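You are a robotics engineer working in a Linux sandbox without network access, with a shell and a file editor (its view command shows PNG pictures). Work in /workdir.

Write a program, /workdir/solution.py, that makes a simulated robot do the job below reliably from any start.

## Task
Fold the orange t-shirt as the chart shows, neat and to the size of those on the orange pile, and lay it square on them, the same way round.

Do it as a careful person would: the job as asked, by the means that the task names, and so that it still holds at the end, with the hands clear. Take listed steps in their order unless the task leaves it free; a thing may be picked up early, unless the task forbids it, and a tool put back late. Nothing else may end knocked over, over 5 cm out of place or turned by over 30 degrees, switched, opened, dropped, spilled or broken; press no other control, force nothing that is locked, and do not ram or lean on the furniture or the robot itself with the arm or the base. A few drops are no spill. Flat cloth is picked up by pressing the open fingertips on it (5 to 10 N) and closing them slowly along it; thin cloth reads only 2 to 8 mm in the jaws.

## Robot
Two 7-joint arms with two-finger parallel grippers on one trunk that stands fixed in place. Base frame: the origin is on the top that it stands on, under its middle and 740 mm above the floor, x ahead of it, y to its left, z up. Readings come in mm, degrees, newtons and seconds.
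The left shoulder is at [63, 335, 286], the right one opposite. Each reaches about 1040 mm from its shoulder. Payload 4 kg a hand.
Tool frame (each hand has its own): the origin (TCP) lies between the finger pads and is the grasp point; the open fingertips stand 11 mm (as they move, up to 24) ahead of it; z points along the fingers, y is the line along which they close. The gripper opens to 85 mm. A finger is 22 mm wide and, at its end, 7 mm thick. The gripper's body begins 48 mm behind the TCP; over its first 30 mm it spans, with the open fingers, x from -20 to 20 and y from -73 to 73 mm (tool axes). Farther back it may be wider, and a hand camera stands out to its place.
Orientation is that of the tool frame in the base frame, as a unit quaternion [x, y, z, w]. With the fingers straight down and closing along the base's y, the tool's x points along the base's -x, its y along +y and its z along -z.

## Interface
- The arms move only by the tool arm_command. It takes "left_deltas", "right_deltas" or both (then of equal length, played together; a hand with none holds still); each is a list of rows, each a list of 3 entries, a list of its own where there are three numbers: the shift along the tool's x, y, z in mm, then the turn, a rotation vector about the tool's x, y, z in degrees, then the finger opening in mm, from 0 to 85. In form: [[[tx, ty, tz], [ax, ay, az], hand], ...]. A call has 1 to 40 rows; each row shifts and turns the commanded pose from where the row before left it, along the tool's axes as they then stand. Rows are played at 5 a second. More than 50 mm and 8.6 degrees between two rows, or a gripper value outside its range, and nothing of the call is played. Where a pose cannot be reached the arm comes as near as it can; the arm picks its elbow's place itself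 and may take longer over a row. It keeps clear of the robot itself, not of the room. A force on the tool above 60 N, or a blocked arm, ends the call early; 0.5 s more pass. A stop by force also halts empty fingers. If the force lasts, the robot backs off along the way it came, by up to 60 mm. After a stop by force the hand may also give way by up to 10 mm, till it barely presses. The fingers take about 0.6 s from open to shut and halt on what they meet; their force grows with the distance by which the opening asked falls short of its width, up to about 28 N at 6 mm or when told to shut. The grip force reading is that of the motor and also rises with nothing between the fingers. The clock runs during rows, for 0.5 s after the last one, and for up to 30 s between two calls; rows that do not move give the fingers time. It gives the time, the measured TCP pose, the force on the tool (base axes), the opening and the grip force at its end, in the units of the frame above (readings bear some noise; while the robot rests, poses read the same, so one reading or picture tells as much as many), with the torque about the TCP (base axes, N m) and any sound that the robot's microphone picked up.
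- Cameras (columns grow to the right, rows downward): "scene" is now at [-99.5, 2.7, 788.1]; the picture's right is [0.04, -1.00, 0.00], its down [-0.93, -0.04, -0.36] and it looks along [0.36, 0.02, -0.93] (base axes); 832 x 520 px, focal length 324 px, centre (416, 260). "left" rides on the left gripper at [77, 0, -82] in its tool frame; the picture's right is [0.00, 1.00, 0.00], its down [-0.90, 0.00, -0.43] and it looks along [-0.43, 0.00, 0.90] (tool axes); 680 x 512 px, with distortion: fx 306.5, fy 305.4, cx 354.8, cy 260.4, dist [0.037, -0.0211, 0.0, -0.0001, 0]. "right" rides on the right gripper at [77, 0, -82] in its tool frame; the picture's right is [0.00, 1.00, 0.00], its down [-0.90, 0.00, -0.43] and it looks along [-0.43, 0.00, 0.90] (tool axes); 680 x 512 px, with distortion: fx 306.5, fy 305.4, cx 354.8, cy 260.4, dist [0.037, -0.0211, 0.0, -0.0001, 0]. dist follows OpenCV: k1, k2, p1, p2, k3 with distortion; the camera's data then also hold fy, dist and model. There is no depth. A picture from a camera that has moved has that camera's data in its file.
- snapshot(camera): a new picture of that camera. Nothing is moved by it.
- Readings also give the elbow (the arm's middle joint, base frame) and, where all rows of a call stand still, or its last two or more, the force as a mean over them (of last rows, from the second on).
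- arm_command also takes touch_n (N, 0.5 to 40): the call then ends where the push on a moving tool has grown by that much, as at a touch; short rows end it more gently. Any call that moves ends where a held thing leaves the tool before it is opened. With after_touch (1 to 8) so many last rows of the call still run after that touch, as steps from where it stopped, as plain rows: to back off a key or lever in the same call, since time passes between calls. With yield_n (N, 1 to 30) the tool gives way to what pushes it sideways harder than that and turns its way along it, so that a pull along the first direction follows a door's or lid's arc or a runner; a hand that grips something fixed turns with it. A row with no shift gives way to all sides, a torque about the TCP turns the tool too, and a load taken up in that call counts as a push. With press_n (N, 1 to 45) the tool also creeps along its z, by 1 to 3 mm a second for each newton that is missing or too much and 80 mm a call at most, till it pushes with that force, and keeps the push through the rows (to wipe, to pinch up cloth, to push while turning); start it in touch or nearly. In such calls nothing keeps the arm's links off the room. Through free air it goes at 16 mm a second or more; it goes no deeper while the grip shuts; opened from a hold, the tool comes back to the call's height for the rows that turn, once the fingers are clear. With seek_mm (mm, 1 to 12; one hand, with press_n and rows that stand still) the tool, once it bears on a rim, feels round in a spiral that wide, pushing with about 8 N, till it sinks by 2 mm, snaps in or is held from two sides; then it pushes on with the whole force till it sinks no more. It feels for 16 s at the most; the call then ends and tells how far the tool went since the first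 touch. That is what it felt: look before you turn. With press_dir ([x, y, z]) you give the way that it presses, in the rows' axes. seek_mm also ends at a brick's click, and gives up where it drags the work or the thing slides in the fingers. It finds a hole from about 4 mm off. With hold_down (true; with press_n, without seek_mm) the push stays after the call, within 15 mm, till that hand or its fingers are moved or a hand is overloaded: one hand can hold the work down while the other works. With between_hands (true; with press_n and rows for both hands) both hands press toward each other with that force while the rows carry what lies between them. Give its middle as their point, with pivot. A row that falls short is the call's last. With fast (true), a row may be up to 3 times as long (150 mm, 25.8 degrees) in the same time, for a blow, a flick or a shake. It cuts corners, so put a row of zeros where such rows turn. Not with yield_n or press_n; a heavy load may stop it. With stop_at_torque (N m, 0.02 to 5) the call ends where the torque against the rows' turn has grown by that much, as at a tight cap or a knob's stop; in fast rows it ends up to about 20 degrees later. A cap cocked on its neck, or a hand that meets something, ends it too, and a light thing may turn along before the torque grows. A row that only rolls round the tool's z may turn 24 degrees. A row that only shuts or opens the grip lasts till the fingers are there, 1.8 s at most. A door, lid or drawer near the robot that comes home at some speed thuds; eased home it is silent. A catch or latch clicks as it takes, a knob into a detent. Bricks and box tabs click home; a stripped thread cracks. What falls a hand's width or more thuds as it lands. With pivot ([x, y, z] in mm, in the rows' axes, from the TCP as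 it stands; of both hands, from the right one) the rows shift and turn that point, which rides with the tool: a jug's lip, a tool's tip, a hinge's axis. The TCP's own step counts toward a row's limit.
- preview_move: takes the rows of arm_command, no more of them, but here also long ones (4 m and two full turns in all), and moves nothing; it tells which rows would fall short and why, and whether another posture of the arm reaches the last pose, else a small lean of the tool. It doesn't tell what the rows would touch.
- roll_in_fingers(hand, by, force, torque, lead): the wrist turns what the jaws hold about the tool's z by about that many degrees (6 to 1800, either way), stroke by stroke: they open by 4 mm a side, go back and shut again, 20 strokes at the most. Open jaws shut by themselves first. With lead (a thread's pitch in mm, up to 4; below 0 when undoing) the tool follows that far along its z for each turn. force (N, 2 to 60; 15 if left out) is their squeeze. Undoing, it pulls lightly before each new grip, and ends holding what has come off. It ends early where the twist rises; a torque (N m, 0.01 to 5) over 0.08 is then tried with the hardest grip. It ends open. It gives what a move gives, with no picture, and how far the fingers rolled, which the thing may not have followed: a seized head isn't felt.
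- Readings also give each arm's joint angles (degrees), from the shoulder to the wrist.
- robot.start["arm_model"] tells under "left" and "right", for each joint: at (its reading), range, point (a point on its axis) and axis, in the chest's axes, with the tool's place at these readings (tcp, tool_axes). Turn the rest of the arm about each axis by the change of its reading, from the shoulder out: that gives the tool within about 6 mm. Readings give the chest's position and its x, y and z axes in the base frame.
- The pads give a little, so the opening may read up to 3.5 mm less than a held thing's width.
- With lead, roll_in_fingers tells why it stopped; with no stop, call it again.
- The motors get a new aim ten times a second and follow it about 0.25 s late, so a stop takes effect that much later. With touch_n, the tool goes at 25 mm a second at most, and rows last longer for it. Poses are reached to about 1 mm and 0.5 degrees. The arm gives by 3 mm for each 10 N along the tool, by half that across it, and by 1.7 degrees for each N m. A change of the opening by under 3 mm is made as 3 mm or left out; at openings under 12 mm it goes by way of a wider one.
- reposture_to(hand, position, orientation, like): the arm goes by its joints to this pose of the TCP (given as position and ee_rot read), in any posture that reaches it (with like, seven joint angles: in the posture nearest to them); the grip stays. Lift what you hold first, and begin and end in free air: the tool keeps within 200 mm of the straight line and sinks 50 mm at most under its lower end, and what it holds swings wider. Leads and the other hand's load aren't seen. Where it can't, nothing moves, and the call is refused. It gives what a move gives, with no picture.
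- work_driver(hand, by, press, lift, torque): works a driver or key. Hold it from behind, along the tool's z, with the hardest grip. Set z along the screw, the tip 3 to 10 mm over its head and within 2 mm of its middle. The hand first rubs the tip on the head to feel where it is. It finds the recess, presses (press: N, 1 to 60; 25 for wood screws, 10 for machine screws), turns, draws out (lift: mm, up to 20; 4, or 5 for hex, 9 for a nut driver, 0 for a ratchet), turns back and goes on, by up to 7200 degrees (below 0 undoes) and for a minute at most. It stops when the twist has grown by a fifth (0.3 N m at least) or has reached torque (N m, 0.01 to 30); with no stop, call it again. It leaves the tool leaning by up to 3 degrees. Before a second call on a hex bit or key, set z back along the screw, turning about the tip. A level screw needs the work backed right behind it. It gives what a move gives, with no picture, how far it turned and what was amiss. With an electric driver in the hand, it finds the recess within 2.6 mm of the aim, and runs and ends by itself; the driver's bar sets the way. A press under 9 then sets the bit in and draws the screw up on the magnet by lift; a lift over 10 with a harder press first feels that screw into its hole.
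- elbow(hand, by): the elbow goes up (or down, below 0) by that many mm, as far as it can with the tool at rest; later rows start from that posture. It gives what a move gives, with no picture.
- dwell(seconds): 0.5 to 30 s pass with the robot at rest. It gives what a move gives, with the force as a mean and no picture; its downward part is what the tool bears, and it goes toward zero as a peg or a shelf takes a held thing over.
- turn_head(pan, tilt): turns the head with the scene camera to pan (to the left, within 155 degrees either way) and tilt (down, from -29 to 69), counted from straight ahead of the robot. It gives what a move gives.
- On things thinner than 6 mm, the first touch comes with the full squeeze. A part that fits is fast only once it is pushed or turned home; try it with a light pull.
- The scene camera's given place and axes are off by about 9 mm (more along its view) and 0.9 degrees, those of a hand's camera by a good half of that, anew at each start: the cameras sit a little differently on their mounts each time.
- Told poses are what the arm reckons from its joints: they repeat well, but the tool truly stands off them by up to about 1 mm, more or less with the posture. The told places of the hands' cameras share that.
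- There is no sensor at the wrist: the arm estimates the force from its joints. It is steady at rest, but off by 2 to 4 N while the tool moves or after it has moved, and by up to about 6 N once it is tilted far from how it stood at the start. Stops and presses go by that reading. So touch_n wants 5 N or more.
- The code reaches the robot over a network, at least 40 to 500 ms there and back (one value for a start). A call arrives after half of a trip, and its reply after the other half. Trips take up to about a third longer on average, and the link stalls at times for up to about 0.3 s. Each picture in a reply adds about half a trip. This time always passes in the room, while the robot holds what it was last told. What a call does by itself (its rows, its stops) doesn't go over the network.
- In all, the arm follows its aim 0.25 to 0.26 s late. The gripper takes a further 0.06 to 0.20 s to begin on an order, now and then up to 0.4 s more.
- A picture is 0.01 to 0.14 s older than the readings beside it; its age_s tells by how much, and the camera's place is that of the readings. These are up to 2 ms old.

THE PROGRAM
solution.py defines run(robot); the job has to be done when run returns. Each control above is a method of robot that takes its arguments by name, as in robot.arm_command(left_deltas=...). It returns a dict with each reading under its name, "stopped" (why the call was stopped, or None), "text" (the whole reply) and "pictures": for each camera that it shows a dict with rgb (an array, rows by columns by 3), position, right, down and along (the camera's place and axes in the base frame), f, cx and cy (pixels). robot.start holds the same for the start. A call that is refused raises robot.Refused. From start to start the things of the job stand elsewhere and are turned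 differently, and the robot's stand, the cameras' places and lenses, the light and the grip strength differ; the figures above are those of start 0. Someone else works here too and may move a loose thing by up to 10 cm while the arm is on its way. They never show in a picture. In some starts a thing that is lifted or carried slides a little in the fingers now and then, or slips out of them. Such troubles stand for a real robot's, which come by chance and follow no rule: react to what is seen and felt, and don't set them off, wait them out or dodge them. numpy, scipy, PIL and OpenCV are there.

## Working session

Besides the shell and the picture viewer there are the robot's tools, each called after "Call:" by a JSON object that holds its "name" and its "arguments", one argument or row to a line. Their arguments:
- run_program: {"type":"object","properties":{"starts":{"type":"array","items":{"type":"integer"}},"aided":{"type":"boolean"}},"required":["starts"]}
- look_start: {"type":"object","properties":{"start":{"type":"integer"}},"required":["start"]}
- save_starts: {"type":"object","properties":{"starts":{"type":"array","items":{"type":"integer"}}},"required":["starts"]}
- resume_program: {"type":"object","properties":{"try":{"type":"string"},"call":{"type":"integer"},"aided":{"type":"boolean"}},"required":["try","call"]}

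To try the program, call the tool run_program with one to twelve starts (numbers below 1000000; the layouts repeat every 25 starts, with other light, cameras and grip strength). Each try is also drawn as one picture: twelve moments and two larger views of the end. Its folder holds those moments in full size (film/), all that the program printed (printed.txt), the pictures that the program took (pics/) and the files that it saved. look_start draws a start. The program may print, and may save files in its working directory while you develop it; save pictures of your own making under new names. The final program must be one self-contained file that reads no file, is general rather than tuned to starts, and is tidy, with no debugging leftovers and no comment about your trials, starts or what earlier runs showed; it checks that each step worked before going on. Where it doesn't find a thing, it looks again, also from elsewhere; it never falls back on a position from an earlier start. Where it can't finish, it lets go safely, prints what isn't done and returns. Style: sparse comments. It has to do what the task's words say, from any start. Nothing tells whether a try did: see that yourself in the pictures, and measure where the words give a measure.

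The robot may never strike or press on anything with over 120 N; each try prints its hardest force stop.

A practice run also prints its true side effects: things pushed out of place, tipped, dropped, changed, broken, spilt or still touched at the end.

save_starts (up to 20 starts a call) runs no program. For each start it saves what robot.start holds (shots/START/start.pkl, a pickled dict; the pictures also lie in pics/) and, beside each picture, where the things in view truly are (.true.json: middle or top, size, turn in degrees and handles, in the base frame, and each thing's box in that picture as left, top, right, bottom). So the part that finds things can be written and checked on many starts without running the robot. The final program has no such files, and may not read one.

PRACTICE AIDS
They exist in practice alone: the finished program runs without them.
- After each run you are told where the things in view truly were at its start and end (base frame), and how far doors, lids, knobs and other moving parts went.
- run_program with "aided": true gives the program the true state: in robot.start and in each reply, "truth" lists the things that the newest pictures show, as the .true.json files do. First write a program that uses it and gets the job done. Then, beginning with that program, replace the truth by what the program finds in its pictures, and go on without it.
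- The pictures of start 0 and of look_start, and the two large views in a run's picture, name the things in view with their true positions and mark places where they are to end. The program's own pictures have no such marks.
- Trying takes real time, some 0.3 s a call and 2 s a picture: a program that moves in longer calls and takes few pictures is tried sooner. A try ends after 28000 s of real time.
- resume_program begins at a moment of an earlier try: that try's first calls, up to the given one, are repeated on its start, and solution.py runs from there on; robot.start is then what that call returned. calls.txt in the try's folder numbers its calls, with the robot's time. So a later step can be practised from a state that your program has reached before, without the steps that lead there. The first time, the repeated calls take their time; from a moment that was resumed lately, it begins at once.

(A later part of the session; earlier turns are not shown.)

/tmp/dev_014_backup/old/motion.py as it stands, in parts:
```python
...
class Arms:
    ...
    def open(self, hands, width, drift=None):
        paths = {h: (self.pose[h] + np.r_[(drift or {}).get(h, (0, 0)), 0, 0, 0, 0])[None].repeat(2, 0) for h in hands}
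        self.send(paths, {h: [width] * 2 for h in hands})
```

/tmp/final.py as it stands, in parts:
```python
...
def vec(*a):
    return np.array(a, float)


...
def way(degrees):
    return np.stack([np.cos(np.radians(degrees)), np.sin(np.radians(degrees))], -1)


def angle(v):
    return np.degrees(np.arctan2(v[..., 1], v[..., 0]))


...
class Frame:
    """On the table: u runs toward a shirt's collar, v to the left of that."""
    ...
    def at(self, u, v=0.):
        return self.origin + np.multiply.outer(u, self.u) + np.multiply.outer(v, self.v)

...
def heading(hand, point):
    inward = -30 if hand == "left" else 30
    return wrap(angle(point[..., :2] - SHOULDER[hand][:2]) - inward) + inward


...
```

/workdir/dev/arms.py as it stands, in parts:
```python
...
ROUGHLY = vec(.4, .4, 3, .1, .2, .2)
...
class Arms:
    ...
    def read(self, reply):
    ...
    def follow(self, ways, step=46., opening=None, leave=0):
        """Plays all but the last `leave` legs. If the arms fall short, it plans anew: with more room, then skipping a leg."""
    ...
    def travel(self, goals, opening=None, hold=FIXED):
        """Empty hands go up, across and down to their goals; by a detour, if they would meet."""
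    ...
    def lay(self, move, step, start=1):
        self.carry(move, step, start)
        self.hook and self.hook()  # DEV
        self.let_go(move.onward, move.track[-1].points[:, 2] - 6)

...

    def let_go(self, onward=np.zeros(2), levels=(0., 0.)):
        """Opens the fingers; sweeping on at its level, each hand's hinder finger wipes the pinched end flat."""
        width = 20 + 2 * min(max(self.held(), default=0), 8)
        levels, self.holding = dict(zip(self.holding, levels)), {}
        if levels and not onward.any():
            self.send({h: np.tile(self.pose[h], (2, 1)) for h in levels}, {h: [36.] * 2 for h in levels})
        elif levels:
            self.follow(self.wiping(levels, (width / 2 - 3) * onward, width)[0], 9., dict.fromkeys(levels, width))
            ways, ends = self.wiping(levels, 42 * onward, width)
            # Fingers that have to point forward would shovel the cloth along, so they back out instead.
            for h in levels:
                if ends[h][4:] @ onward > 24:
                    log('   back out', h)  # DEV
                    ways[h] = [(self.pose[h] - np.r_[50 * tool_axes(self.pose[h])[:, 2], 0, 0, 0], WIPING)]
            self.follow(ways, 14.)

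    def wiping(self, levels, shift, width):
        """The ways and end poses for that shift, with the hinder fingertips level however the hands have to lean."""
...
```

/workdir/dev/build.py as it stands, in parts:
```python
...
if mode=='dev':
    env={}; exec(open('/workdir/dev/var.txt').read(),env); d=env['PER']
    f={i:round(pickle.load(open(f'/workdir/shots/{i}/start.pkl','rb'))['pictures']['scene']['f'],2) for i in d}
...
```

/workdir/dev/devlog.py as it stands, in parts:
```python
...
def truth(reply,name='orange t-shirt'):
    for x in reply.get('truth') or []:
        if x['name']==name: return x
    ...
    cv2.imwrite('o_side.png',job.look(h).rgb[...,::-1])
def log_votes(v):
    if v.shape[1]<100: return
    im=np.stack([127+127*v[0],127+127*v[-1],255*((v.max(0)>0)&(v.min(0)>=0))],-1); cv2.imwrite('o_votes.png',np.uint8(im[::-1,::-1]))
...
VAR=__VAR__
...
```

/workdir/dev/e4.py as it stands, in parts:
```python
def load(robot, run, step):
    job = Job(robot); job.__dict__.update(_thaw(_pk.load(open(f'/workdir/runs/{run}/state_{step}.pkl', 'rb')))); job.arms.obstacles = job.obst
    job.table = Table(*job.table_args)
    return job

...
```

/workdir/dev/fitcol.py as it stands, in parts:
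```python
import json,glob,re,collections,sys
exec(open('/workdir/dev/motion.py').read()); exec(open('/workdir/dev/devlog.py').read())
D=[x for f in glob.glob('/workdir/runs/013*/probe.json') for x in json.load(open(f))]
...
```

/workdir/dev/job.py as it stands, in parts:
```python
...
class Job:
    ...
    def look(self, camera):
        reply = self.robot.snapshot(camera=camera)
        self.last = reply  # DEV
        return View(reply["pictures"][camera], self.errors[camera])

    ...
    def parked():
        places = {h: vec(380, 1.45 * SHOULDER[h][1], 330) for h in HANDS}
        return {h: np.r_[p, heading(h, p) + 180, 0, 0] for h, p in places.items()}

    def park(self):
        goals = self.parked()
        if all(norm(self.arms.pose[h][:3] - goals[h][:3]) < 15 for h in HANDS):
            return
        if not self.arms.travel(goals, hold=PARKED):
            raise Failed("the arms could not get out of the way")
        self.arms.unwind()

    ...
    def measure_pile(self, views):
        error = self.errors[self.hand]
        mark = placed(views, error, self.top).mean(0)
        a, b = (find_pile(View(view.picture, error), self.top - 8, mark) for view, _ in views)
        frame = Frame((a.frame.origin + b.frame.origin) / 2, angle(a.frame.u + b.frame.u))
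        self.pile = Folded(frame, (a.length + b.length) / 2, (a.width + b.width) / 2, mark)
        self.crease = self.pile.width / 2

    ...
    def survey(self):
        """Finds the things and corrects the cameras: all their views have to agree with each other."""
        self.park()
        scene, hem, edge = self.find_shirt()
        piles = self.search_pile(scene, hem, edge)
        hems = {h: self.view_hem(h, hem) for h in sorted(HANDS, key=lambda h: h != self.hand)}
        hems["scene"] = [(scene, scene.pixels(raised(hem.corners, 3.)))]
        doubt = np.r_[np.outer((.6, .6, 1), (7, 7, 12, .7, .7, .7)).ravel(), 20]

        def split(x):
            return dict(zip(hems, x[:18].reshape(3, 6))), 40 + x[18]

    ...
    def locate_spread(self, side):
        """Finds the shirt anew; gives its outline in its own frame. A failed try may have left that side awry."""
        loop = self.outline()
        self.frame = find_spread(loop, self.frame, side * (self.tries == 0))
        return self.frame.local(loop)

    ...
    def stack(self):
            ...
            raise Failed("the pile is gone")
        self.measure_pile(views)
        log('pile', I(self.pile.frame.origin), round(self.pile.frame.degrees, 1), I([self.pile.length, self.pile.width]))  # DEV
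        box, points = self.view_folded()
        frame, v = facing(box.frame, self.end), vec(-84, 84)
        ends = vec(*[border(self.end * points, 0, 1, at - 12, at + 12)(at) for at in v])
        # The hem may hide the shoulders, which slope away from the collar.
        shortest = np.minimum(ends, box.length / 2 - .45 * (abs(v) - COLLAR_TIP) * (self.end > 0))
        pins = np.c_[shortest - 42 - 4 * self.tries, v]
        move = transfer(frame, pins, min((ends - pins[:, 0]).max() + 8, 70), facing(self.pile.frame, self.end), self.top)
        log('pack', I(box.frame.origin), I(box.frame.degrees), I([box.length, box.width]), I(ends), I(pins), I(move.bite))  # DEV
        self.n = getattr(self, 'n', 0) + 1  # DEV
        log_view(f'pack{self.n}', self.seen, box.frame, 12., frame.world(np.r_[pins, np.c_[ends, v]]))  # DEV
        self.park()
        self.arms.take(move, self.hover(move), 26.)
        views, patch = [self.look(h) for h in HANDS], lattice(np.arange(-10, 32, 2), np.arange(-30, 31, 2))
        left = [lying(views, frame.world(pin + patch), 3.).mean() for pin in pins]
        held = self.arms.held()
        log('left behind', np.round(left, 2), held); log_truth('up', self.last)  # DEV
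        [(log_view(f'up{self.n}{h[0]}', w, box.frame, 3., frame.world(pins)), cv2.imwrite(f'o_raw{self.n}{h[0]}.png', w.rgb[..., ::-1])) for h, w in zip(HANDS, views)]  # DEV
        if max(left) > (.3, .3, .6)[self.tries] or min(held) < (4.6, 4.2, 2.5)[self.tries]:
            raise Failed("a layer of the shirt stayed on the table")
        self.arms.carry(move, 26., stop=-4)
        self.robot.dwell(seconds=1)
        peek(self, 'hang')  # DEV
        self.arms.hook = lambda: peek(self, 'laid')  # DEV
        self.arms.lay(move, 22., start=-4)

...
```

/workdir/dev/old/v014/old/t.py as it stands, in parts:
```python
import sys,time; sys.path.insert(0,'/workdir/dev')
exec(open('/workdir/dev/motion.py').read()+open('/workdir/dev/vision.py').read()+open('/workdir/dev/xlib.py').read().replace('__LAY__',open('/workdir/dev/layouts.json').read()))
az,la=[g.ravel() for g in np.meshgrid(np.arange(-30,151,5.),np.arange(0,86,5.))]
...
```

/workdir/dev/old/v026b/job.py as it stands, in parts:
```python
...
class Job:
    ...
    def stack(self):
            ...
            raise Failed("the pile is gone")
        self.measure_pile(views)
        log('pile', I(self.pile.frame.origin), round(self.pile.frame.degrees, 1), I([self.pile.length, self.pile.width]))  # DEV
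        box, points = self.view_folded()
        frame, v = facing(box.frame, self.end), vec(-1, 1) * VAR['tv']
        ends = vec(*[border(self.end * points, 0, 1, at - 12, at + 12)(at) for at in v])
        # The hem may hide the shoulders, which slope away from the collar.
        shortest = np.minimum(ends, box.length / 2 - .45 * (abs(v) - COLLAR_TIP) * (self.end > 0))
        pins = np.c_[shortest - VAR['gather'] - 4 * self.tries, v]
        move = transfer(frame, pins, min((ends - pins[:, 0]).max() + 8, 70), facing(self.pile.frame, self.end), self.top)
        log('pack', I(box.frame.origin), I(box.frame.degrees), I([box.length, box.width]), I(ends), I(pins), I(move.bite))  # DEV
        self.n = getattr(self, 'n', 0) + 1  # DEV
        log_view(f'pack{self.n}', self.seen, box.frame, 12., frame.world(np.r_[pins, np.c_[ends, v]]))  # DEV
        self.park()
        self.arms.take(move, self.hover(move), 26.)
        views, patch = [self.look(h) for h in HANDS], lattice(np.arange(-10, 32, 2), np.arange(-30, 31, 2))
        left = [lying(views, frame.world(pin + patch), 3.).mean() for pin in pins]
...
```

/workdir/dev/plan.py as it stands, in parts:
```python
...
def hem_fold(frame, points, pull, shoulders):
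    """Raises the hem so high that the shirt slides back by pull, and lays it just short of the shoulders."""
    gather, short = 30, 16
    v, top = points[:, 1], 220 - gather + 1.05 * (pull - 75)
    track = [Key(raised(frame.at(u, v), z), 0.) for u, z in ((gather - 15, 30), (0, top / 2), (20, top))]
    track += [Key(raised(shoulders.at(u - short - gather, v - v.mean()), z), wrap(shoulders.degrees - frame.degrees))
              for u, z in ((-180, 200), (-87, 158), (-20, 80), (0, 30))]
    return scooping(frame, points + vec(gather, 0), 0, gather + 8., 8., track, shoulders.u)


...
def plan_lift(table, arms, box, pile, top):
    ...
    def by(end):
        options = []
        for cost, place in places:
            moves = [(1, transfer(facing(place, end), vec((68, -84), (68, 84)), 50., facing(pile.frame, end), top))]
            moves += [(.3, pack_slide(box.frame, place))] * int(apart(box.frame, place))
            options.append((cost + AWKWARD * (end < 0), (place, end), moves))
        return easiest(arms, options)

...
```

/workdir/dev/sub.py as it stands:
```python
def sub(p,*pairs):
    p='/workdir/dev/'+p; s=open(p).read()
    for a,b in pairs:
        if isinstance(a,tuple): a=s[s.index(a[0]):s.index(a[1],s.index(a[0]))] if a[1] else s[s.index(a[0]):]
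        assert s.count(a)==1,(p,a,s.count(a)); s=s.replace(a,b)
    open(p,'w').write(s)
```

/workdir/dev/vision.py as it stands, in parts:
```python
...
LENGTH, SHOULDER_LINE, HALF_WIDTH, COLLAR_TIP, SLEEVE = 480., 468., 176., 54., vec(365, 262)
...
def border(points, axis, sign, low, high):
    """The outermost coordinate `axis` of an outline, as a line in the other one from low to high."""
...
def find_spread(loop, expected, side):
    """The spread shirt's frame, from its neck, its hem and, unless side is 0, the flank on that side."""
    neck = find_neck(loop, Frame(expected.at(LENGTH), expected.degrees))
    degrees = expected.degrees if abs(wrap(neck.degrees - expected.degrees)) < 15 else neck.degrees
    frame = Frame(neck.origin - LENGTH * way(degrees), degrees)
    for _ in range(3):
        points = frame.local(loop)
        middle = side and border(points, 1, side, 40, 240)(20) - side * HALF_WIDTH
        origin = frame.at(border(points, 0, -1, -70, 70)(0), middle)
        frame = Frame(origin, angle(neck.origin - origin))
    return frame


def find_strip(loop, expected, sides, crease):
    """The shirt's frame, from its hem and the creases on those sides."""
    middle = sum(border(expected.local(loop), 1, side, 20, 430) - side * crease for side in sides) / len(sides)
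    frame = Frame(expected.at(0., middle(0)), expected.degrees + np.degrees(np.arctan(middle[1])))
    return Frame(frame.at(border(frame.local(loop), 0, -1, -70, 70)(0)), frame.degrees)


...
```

View /workdir/pics/t1.png

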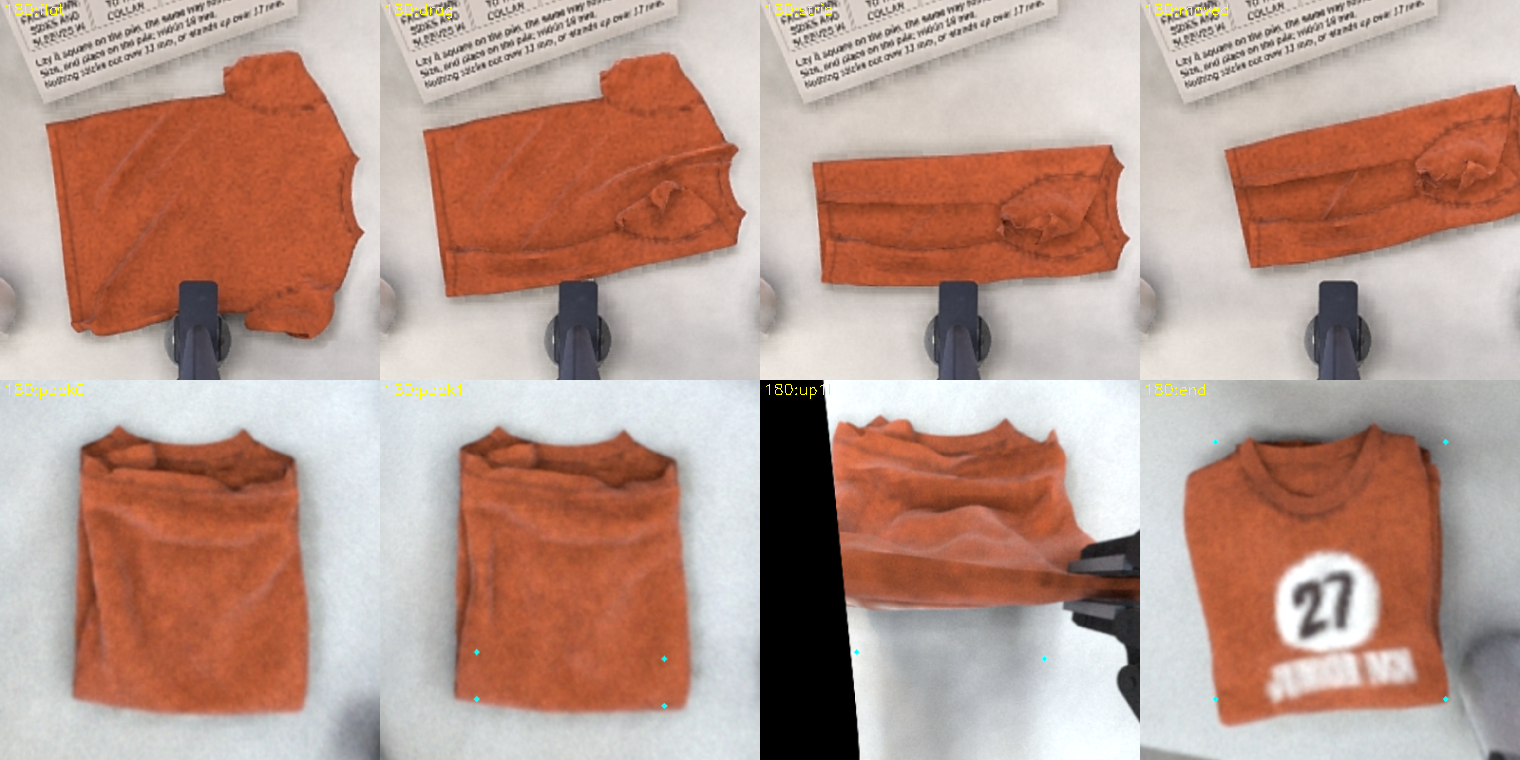

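View /workdir/runs/028_start180/film.png

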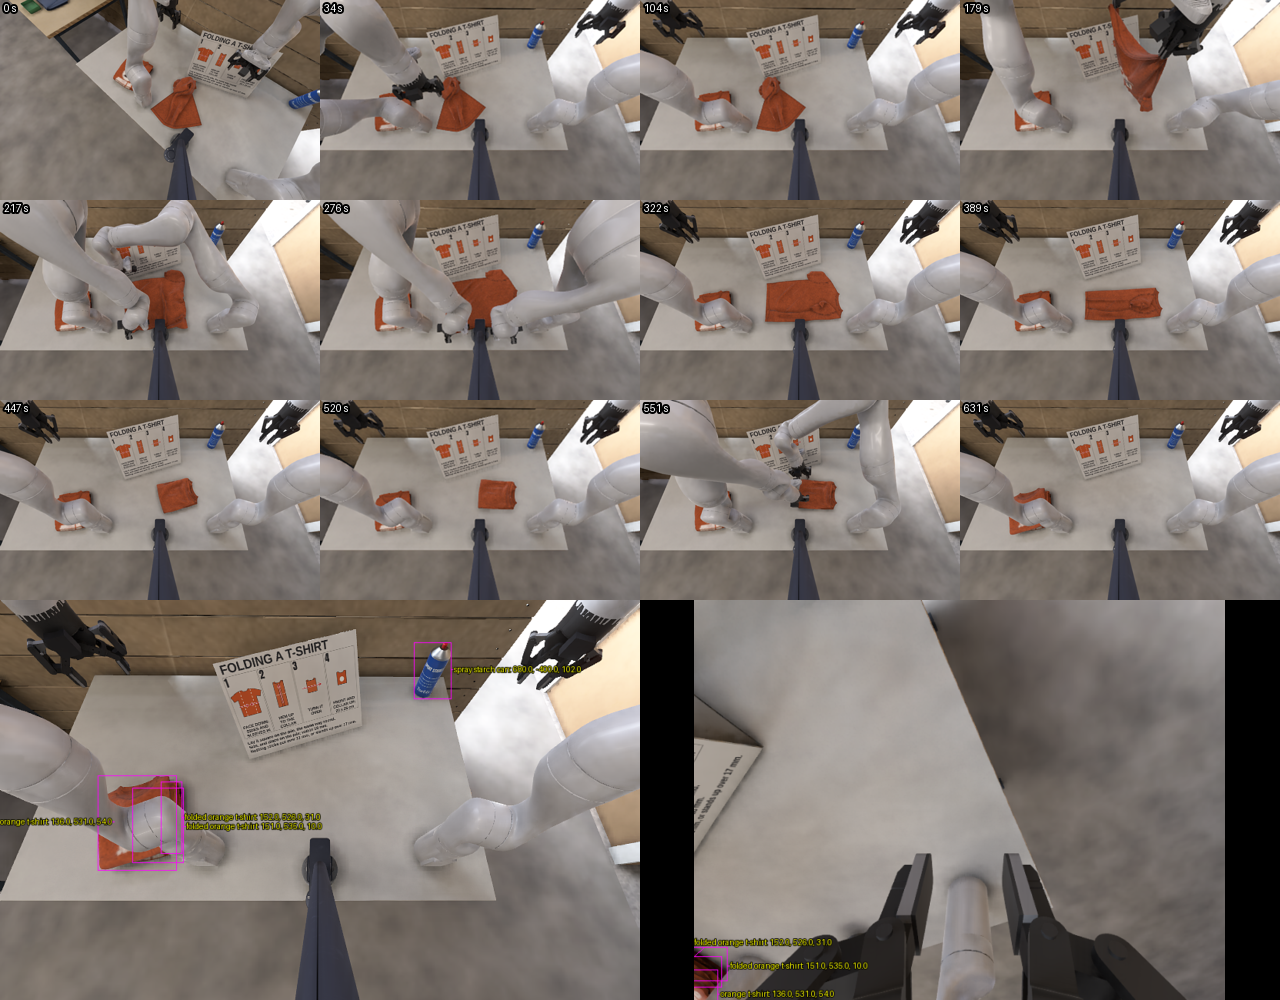

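```bash
cd /workdir && cat dev/fin.py; ls -d runs/025_* | sed 's/.*start//' | tr '\n' ' '; python3 dev/fin.py 025 $(ls -d runs/025_* | sed 's/.*start//' | tr '\n' ',' | sed 's/,$//') end; python3 - <<'EOF'
import json,glob
d=json.load(open(sorted(glob.glob('/workdir/shots/0/pics/*scene.true.json'))[0]))
print(json.dumps(d)[:2500])
EOF
```

```text
import sys,re,numpy as np,json,os
# fin.py run starts tags : truth in the pile's frame
L=json.load(open('/workdir/dev/layouts.json'))
for s in sys.argv[2].split(','):
    f=f'/workdir/runs/{sys.argv[1]}_start{s}/log.txt'
    if not os.path.exists(f): continue
    for l in open(f):
        m=re.match(r'## (\w+) t=\S+ (\[\[.*?\]\]) (\[.*?\]) top (\S+) c (.*)',l)
        if not m or m[1] not in sys.argv[3].split(','): continue
        own,neck,top,c=np.array(eval(m[2])),np.array(eval(m[3])),m[4],np.array(eval(m[5]))
        l=L[str(int(s)%25)]; mid=np.array(l['pile']); a=np.radians(l['pyaw']+90); u=np.array([np.cos(a),np.sin(a)])
        v=np.array([-u[1],u[0]]); g=lambda P:' '.join('(%d,%d,%d)'%((p[:2]-mid)@u,(p[:2]-mid)@v,p[2]) for p in P)
        print(s,m[1],'top',top,'hem',g(own[:2]),'cuff',g(own[2:]),'neck',g([neck]),'box',g(c))
0 1 10 12 13 15 17 18 19 21 23 7 0 end top 73.0 hem (112,34,56) (114,-36,54) cuff (13,6,46) (13,-14,51) neck (101,2,50) box (-115,-104,53) (116,-94,54) (114,92,45) (-116,100,55)
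1 end top 77.0 hem (100,38,50) (111,-42,54) cuff (13,32,50) (3,-34,50) neck (114,2,50) box (-105,-109,51) (111,-105,47) (111,94,47) (-103,104,45)
10 end top 79.0 hem (104,31,51) (102,-42,54) cuff (9,54,51) (32,22,51) neck (108,-13,50) box (104,-106,42) (108,92,52) (-106,114,65) (-120,-97,44)
12 end top 79.0 hem (92,46,63) (106,-33,53) cuff (32,-8,46) (13,38,51) neck (102,6,61) box (103,-93,50) (93,99,54) (-122,96,44) (-114,-96,53)
13 end top 80.0 hem (99,35,58) (105,-31,57) cuff (9,65,51) (40,31,52) neck (102,-6,49) box (-110,-100,52) (115,-97,47) (101,94,52) (-116,99,44)
15 end top 81.0 hem (108,51,56) (88,-37,60) cuff (-8,46,49) (3,6,50) neck (93,-4,59) box (-122,-102,46) (99,-103,59) (106,102,49) (-113,108,56)
17 end top 76.0 hem (101,55,55) (116,-42,56) cuff (28,6,53) (-3,-38,53) neck (100,13,47) box (-97,-126,47) (126,-94,43) (116,107,47) (-115,94,51)
18 end top 74.0 hem (108,39,52) (103,-47,58) cuff (-1,56,51) (2,10,50) neck (104,-7,50) box (96,-112,47) (118,96,44) (-104,115,41) (-125,-91,44)
19 end top 76.0 hem (104,50,52) (94,-58,59) cuff (-24,39,50) (-21,-9,50) neck (96,-8,48) box (106,-109,49) (104,100,43) (-120,94,43) (-115,-116,55)
21 end top 78.0 hem (104,32,57) (108,-34,54) cuff (14,56,51) (29,18,52) neck (107,-6,49) box (-112,-106,48) (108,-107,51) (103,95,53) (-115,94,52)
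23 end top 94.0 hem (104,10,66) (82,4,66) cuff (-26,-97,62) (-46,-32,48) neck (54,-21,79) box (-102,-110,58) (78,-85,44) (119,69,48) (-107,103,50)
7 end top 82.0 hem (108,49,53) (112,-39,55) cuff (0,29,53) (34,29,50) neck (109,-6,49) box (112,-97,45) (116,99,43) (-103,108,48) (-113,-101,50)
{"time_s": 0.0, "things": [{"name": "orange t-shirt", "centre": [66.0, -145.0, 23.0], "corners": [[191.0, 34.0, 2.0], [-62.0, -109.0, 28.0], [-5.0, -231.0, 12.0], [290.0, -176.0, 3.0]], "top_z": 104.0, "own_corners": [[191.0, 34.0, 2.0], [239.0, -290.0, 2.0], [-18.0, -210.0, 1.0], [-43.0, -130.0, 1.0]], "lies_open": 0.38, "neck": [12.0, -184.0, 34.0], "box": [413, 238, 539, 379]}, {"name": "folded orange t-shirt", "centre": [114.0, -535.0, 31.0], "size": [215.0, 244.0, 21.0], "yaw": 108.0, "tilt": 0, "foot_top_z": [21.0, 41.0], "box": [597, 259, 714, 367]}, {"name": "folded orange t-shirt", "centre": [116.0, -544.0, 10.0], "size": [215.0, 244.0, 21.0], "yaw": 105.0, "tilt": 0, "foot_top_z": [-2.0, 22.0], "box": [595, 263, 634, 363]}]}
```

```bash
cd /workdir && python3 dev/grid.py 027 148,128,131 flat,drag,half,strip,moved 0.8 1 "(70,460,80,460)"; grep -E '^side|^crease|^slid|^strip' runs/027_start{148,128,131}/log.txt
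```

```text
runs/027_start148/log.txt:side -1 [102,254] -51 [[20,-202],[385,-227]]
runs/027_start148/log.txt:crease [112,112,108,106]
runs/027_start148/log.txt:slid [[-3,9],[477,-2]]
runs/027_start148/log.txt:side 1 [35,165] -57 [[20,174],[384,255]]
runs/027_start148/log.txt:crease [119,119,116,112]
runs/027_start148/log.txt:slid [[-3,-2],[477,-1]]
runs/027_start148/log.txt:strip ['-90', '-93', '-95', '-100', '90', '94', '96', '96'] neck [484,0]
runs/027_start128/log.txt:side -1 [88,290] -50 [[20,-172],[386,-227]]
runs/027_start128/log.txt:crease [104,105,100,102]
runs/027_start128/log.txt:slid [[-5,10],[475,-4]]
runs/027_start128/log.txt:side 1 [40,191] -56 [[20,162],[386,233]]
runs/027_start128/log.txt:crease [97,108,112,111]
runs/027_start128/log.txt:slid [[-4,-4],[476,-2]]
runs/027_start128/log.txt:strip ['-94', '-95', '-95', '-102', '88', '96', '97', '97'] neck [479,-4]
runs/027_start131/log.txt:side -1 [53,256] -44 [[20,-178],[380,-226]]
runs/027_start131/log.txt:crease [99,106,101,100]
runs/027_start131/log.txt:slid [[-5,12],[475,-2]]
runs/027_start131/log.txt:side 1 [32,203] -56 [[20,161],[386,231]]
runs/027_start131/log.txt:crease [121,117,114,110]
runs/027_start131/log.txt:slid [[-3,2],[477,-1]]
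runs/027_start131/log.txt:strip ['-100', '-101', '-98', '-97', '102', '100', '98', '97'] neck [486,4]
```

View /workdir/pics/t.png

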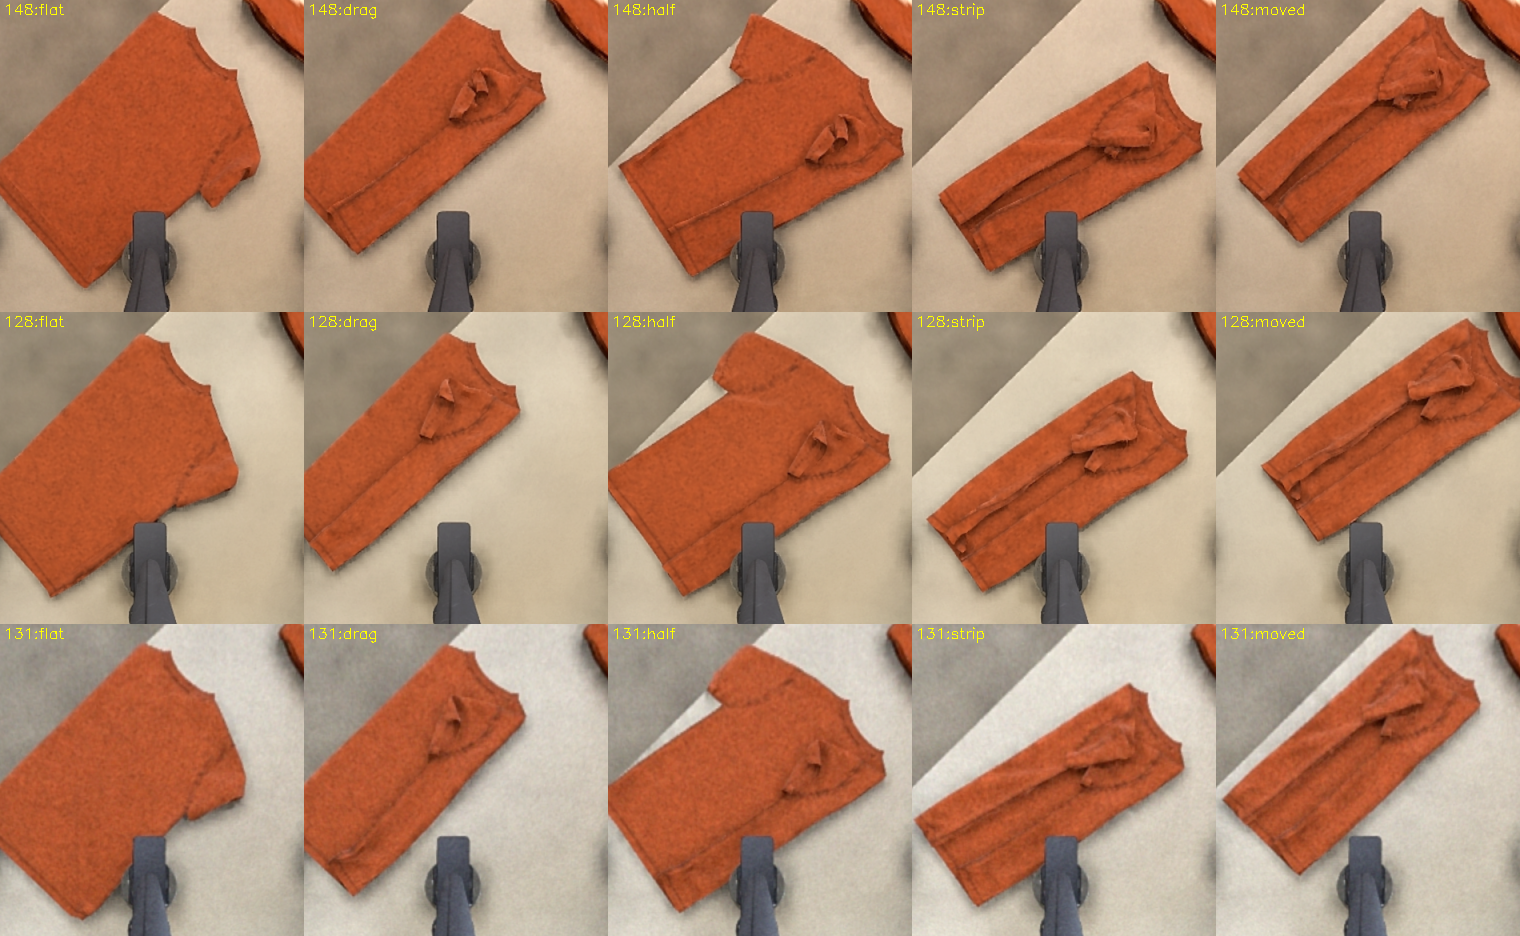

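```bash
cd /workdir && ls runs/*/o_side.png | tail -12; for s in 0 1 10 12 13 15 17 18 19 21 7; do echo $s $(grep -E '^## (flat|drag|half|strip|moved|pack|laid|end)' runs/025_start$s/log.txt | awk '{for(i=1;i<=NF;i++) if($i=="top") printf "%s:%d ",$2,$(i+1)}'); done; ls runs/027_start145/film runs/027_start145
```

```text
runs/025_start0/o_side.png
runs/025_start1/o_side.png
runs/025_start10/o_side.png
runs/025_start12/o_side.png
runs/025_start13/o_side.png
runs/025_start15/o_side.png
runs/025_start17/o_side.png
runs/025_start18/o_side.png
runs/025_start19/o_side.png
runs/025_start21/o_side.png
runs/025_start23/o_side.png
runs/025_start7/o_side.png
0 flat:28 drag:32 half:31 strip:39 moved:39 pack:50 pack:43 laid:91 end:73
1 flat:23 drag:28 half:28 strip:30 moved:30 pack:41 pack:40 laid:98 end:77
10 flat:22 drag:28 half:28 strip:37 moved:37 pack:36 pack:34 laid:84 end:79
12 flat:27 drag:31 half:31 strip:42 moved:42 pack:37 pack:38 laid:87 end:79
13 flat:28 drag:25 half:25 strip:30 moved:31 pack:38 pack:37 laid:90 end:80
15 flat:23 drag:31 half:31 strip:29 moved:28 pack:35 pack:34 laid:88 end:81
17 flat:32 drag:31 half:31 strip:44 moved:44 pack:46 pack:42 laid:99 end:76
18 flat:31 drag:33 half:33 strip:29 moved:29 pack:32 pack:30 laid:87 end:74
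19 flat:30 drag:38 half:37 strip:32 moved:32 pack:33 pack:33 laid:85 end:76
21 flat:26 drag:30 half:30 strip:33 moved:33 pack:33 pack:31 laid:85 end:78
7 flat:24 drag:27 half:27 strip:40 moved:40 pack:34 pack:33 laid:85 end:82
runs/027_start145:
calls.txt
film
film.png
log.txt
o_drag.png
o_end.png
o_flat.png
o_half.png
o_moved.png
o_pack0.png
o_pack1.png
o_pile0.png
o_pile1.png
o_raw1l.png
o_raw1r.png
o_start.png
o_strip.png
o_up1l.png
o_up1r.png
o_votes.png
pics
printed.txt
solution.py
state_bring_round().pkl
state_fold_hem().pkl
state_fold_side(-1,).pkl
state_fold_side(1,).pkl
state_inspect().pkl
state_slide([-1],).pkl
state_spread().pkl
state_stack().pkl
state_survey().pkl

runs/027_start145/film:
00_0s.png
01_19s.png
02_63s.png
03_113s.png
04_155s.png
05_181s.png
06_220s.png
07_252s.png
08_311s.png
09_390s.png
10_460s.png
11_509s.png
```

View /workdir/runs/027_start142/film.png

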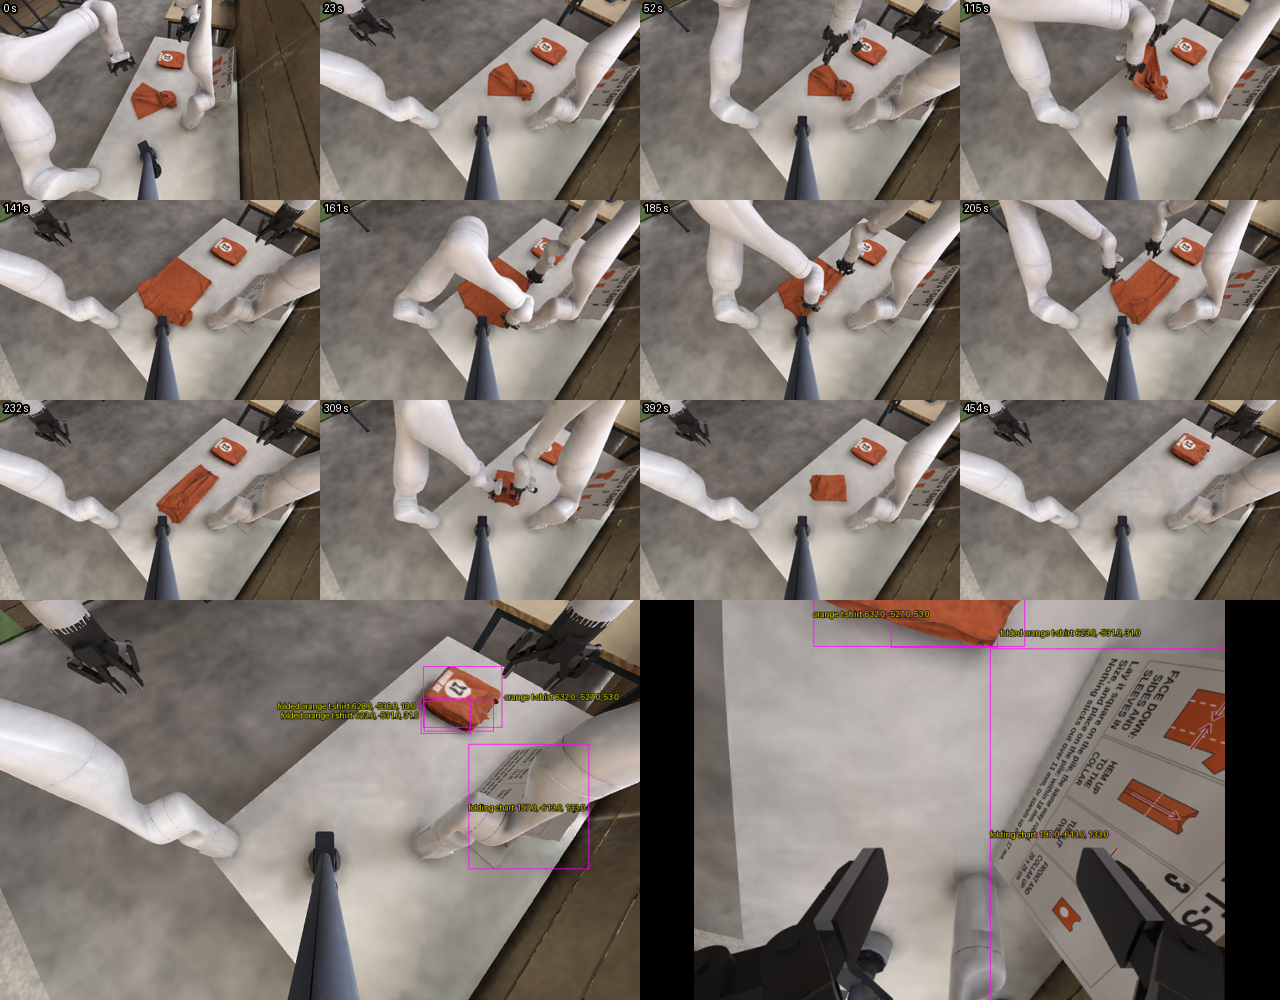

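```bash
cd /workdir && python3 - <<'EOF'
import cv2,numpy as np,glob
a=cv2.imread('runs/028_start180/film/11_631s.png') if glob.glob('runs/028_start180/film/11_631s.png') else cv2.imread(sorted(glob.glob('runs/028_start180/film/*'))[-1])
print(a.shape)
fs=sorted(glob.glob('runs/028_start180/pics/*scene.png')); b=cv2.imread(fs[0])
c=cv2.resize(b[20:240,260:520],None,fx=4,fy=4,interpolation=cv2.INTER_CUBIC)
S=[cv2.resize(cv2.imread(f'runs/025_start{s}/o_side.png'),(390,293)) for s in (1,7,13)]
cv2.imwrite('pics/t.png',np.hstack([c[:879],np.vstack(S)]))
EOF
```

```text
(400, 640, 3)
```

View /workdir/pics/t.png

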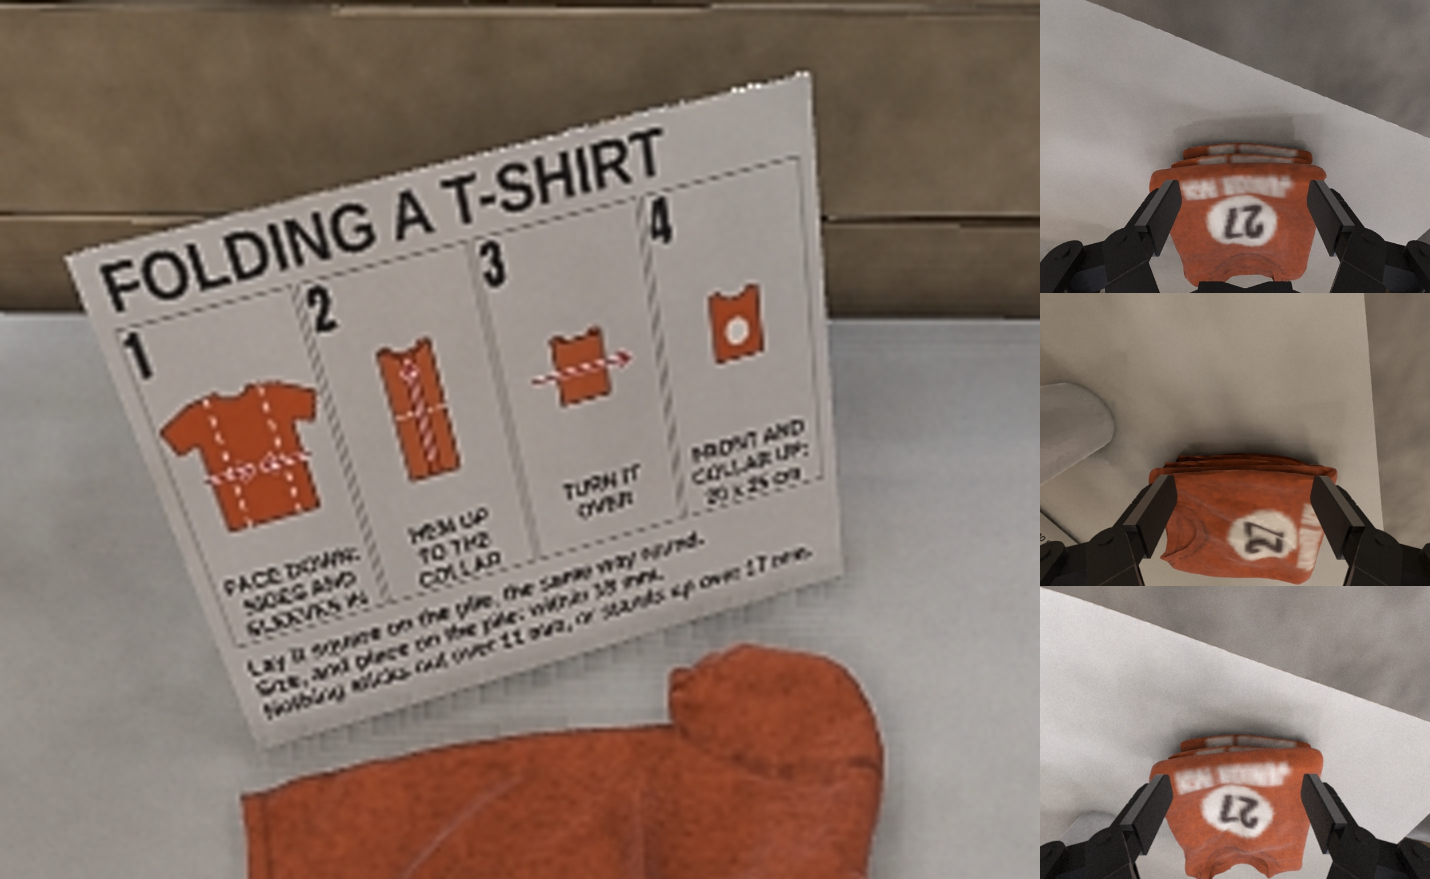

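```bash
cd /workdir && python3 - <<'EOF'
import cv2,numpy as np,glob
a=cv2.imread('runs/027_start142/film.png'); print(a.shape)
c=cv2.rotate(a[640:1000,960:1230],cv2.ROTATE_90_COUNTERCLOCKWISE)
c=cv2.resize(c,None,fx=3.5,fy=3.5,interpolation=cv2.INTER_CUBIC)
cv2.imwrite('pics/t.png',c)
EOF
```

```text
(1000, 1280, 3)
```

View /workdir/pics/t.png

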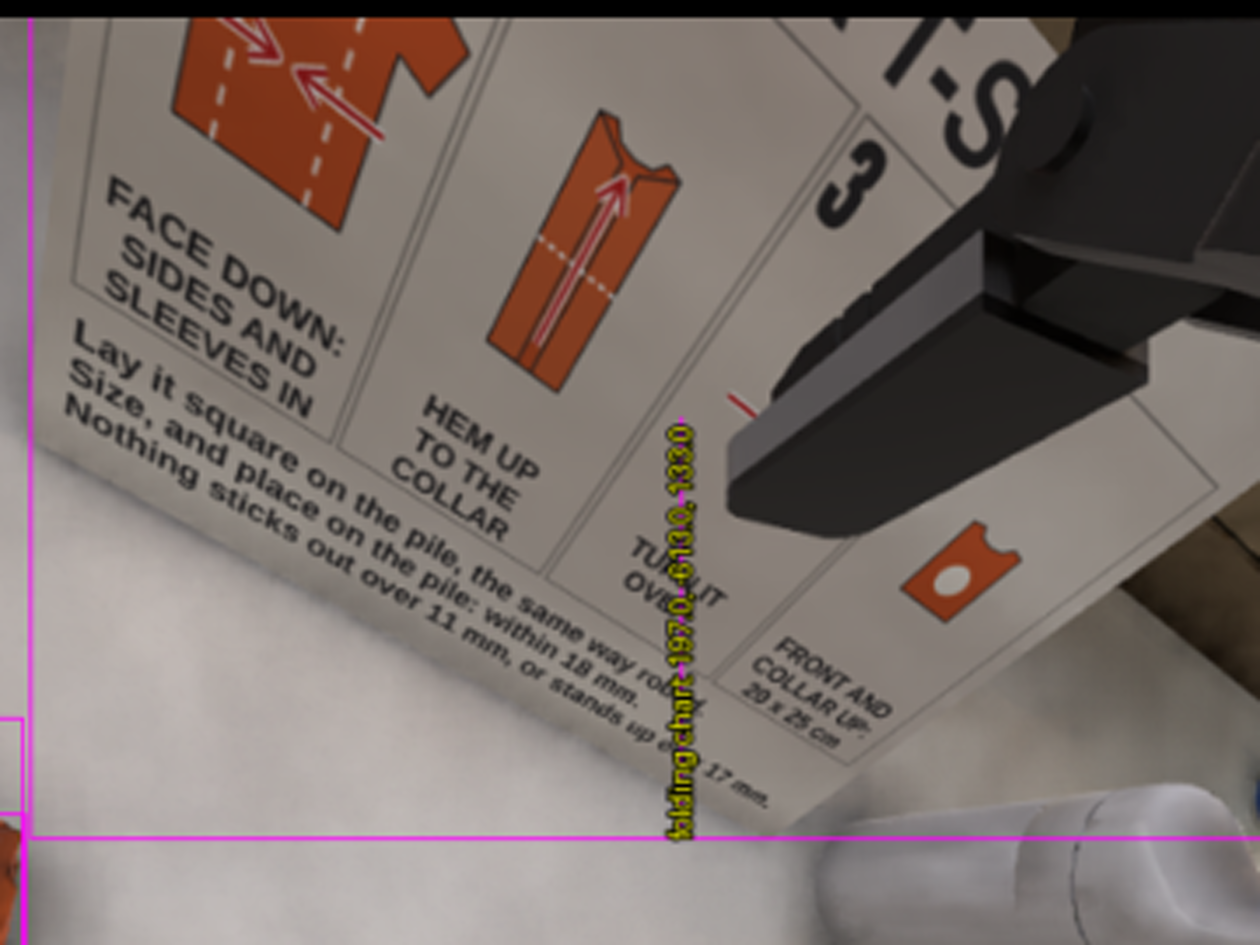

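```bash
cd /workdir && python3 - <<'EOF'
exec(open('/workdir/dev/sub.py').read())
sub('vision.py',
 ("        middle = side and border(points, 1, side, 40, 240)(20) - side * HALF_WIDTH\n",
  "        middle = side and side * (max(side * border(points, 1, side, *u)(20) for u in ((20, 120), (40, 240))) - HALF_WIDTH)\n"),
)
sub('plan.py',
 ("gather, short = 30, 16","gather, short = 30, VAR['short']"),
 ("vec((68, -84), (68, 84)), 50., facing","vec((64, -84), (64, 84)), VAR['gather'] + 8., facing"),
)
sub('arms.py',
 ("self.let_go(move.onward, move.track[-1].points[:, 2] - 6)","self.let_go(move.onward, move.track[-1].points[:, 2] - 6, max(move.bite - 8, 42))"),
 ("def let_go(self, onward=np.zeros(2), levels=(0., 0.)):","def let_go(self, onward=np.zeros(2), levels=(0., 0.), sweep=42.):"),
 ("self.wiping(levels, 42 * onward, width)","self.wiping(levels, sweep * onward, width)"),
)
sub('job.py',
 ("self.crease = self.pile.width / 2","self.crease = self.pile.width / 2 + 2"),
 ("""        self.frame = find_spread(loop, self.frame, side * (self.tries == 0))
""","""        self.frame = find_spread(loop, self.frame, side * (self.tries == 0 and side == self.side))
        if side != self.side:
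            # The second crease is set off from the first; at the collar, the neck has an equal say.
            strip = find_strip(loop, self.frame, [self.side], self.crease)
            self.frame = Frame(strip.origin, angle((strip.at(LENGTH) + self.frame.at(LENGTH)) / 2 - strip.origin))
"""),
 ("shortest - 42 - 4 * self.tries","shortest - VAR['gather'] - 4 * self.tries"),
 ("+ 8, 70), facing","+ 8, 76), facing"),
 ("(4.6, 4.2, 2.5)","(3.5, 3.5, 2.5)"),
 ("        self.park()\n        if not top or","        if self.tries == 0: log_stereo(self)  # DEV\n        self.park()\n        if not top or"),
)
s=open('/workdir/dev/devlog.py').read()
s=s.replace("def log_votes(v):",'''def log_stereo(job):
    if not truth(job.robot.start): return
    h=job.hand; P=job.pile.frame; yaw=heading(h,P.origin)+180+90; views=[]
    for k in (-40,0,40):
        job.arms.travel({**job.parked(),h:np.r_[P.origin-25*way(yaw)+k*way(yaw+90),190,yaw,0,0]},{h:85.},ROUGHLY) if k==-40 else job.arms.follow({h:[(np.r_[P.origin-25*way(yaw)+k*way(yaw+90),190,yaw,0,0],ROUGHLY)]})
        views.append(job.look(h).picture)
    _pk.dump((views,job.errors[h],P.origin,P.degrees),open('stereo.pkl','wb'))
def log_votes(v):''')
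open('/workdir/dev/devlog.py','w').write(s)
open('/workdir/dev/var.txt','w').write("""BASE=dict(short=30,gather=51)
PER={i:dict(short=40,gather=60) for i in (0,13,3,17,10,22)}
""")
EOF
grep -n "def find_spread" -A14 dev/vision.py; python3 dev/build.py && timeout 560 bash dev/dry2.sh 23 1 | tail
```

```text
191:def find_spread(loop, expected, side):
192-    """The spread shirt's frame, from its neck, its hem and, unless side is 0, the flank on that side."""
193-    neck = find_neck(loop, Frame(expected.at(LENGTH), expected.degrees))
194-    degrees = expected.degrees if abs(wrap(neck.degrees - expected.degrees)) < 15 else neck.degrees
195-    frame = Frame(neck.origin - LENGTH * way(degrees), degrees)
196-    for _ in range(3):
197-        points = frame.local(loop)
198-        middle = side and side * (max(side * border(points, 1, side, *u)(20) for u in ((20, 120), (40, 240))) - HALF_WIDTH)
199-        origin = frame.at(border(points, 0, -1, -70, 70)(0), middle)
200-        frame = Frame(origin, angle(neck.origin - origin))
201-    return frame
202-
203-
204-def find_strip(loop, expected, sides, crease):
205-    """The shirt's frame, from its hem and the creases on those sides."""
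   spread [2510,4634,10015] [135,216,296] BEST
plan 10 prior 715 rough 760 ['284', '101', '44'] 4 s -1 [92,239,308] [46,199,304] stay BEST
plan 142 prior 84 rough 207 ['124', '45'] 30 s [106,200,-56] 75.0  BEST
plan 71 prior 34 rough 70 ['52', '5'] 41 s [265,-39,34] 1  BEST
===== 1 179.4 s sim 220
   spread [2632,7092,6880] [38,-57,332] BEST
   spread [2966,7701,7466] [21,-62,336] BEST
plan 10 prior 173 rough 175 ['2', '3', '2'] 3 s 1 [484,-214,140] [494,-281,144]  BEST
plan 142 prior 65 rough 90 ['34', '1'] 31 s [488,-190,134] 75.0  BEST
plan 71 prior 31 rough 72 ['290', '3'] 52 s [268,-84,94] 1  BEST
```

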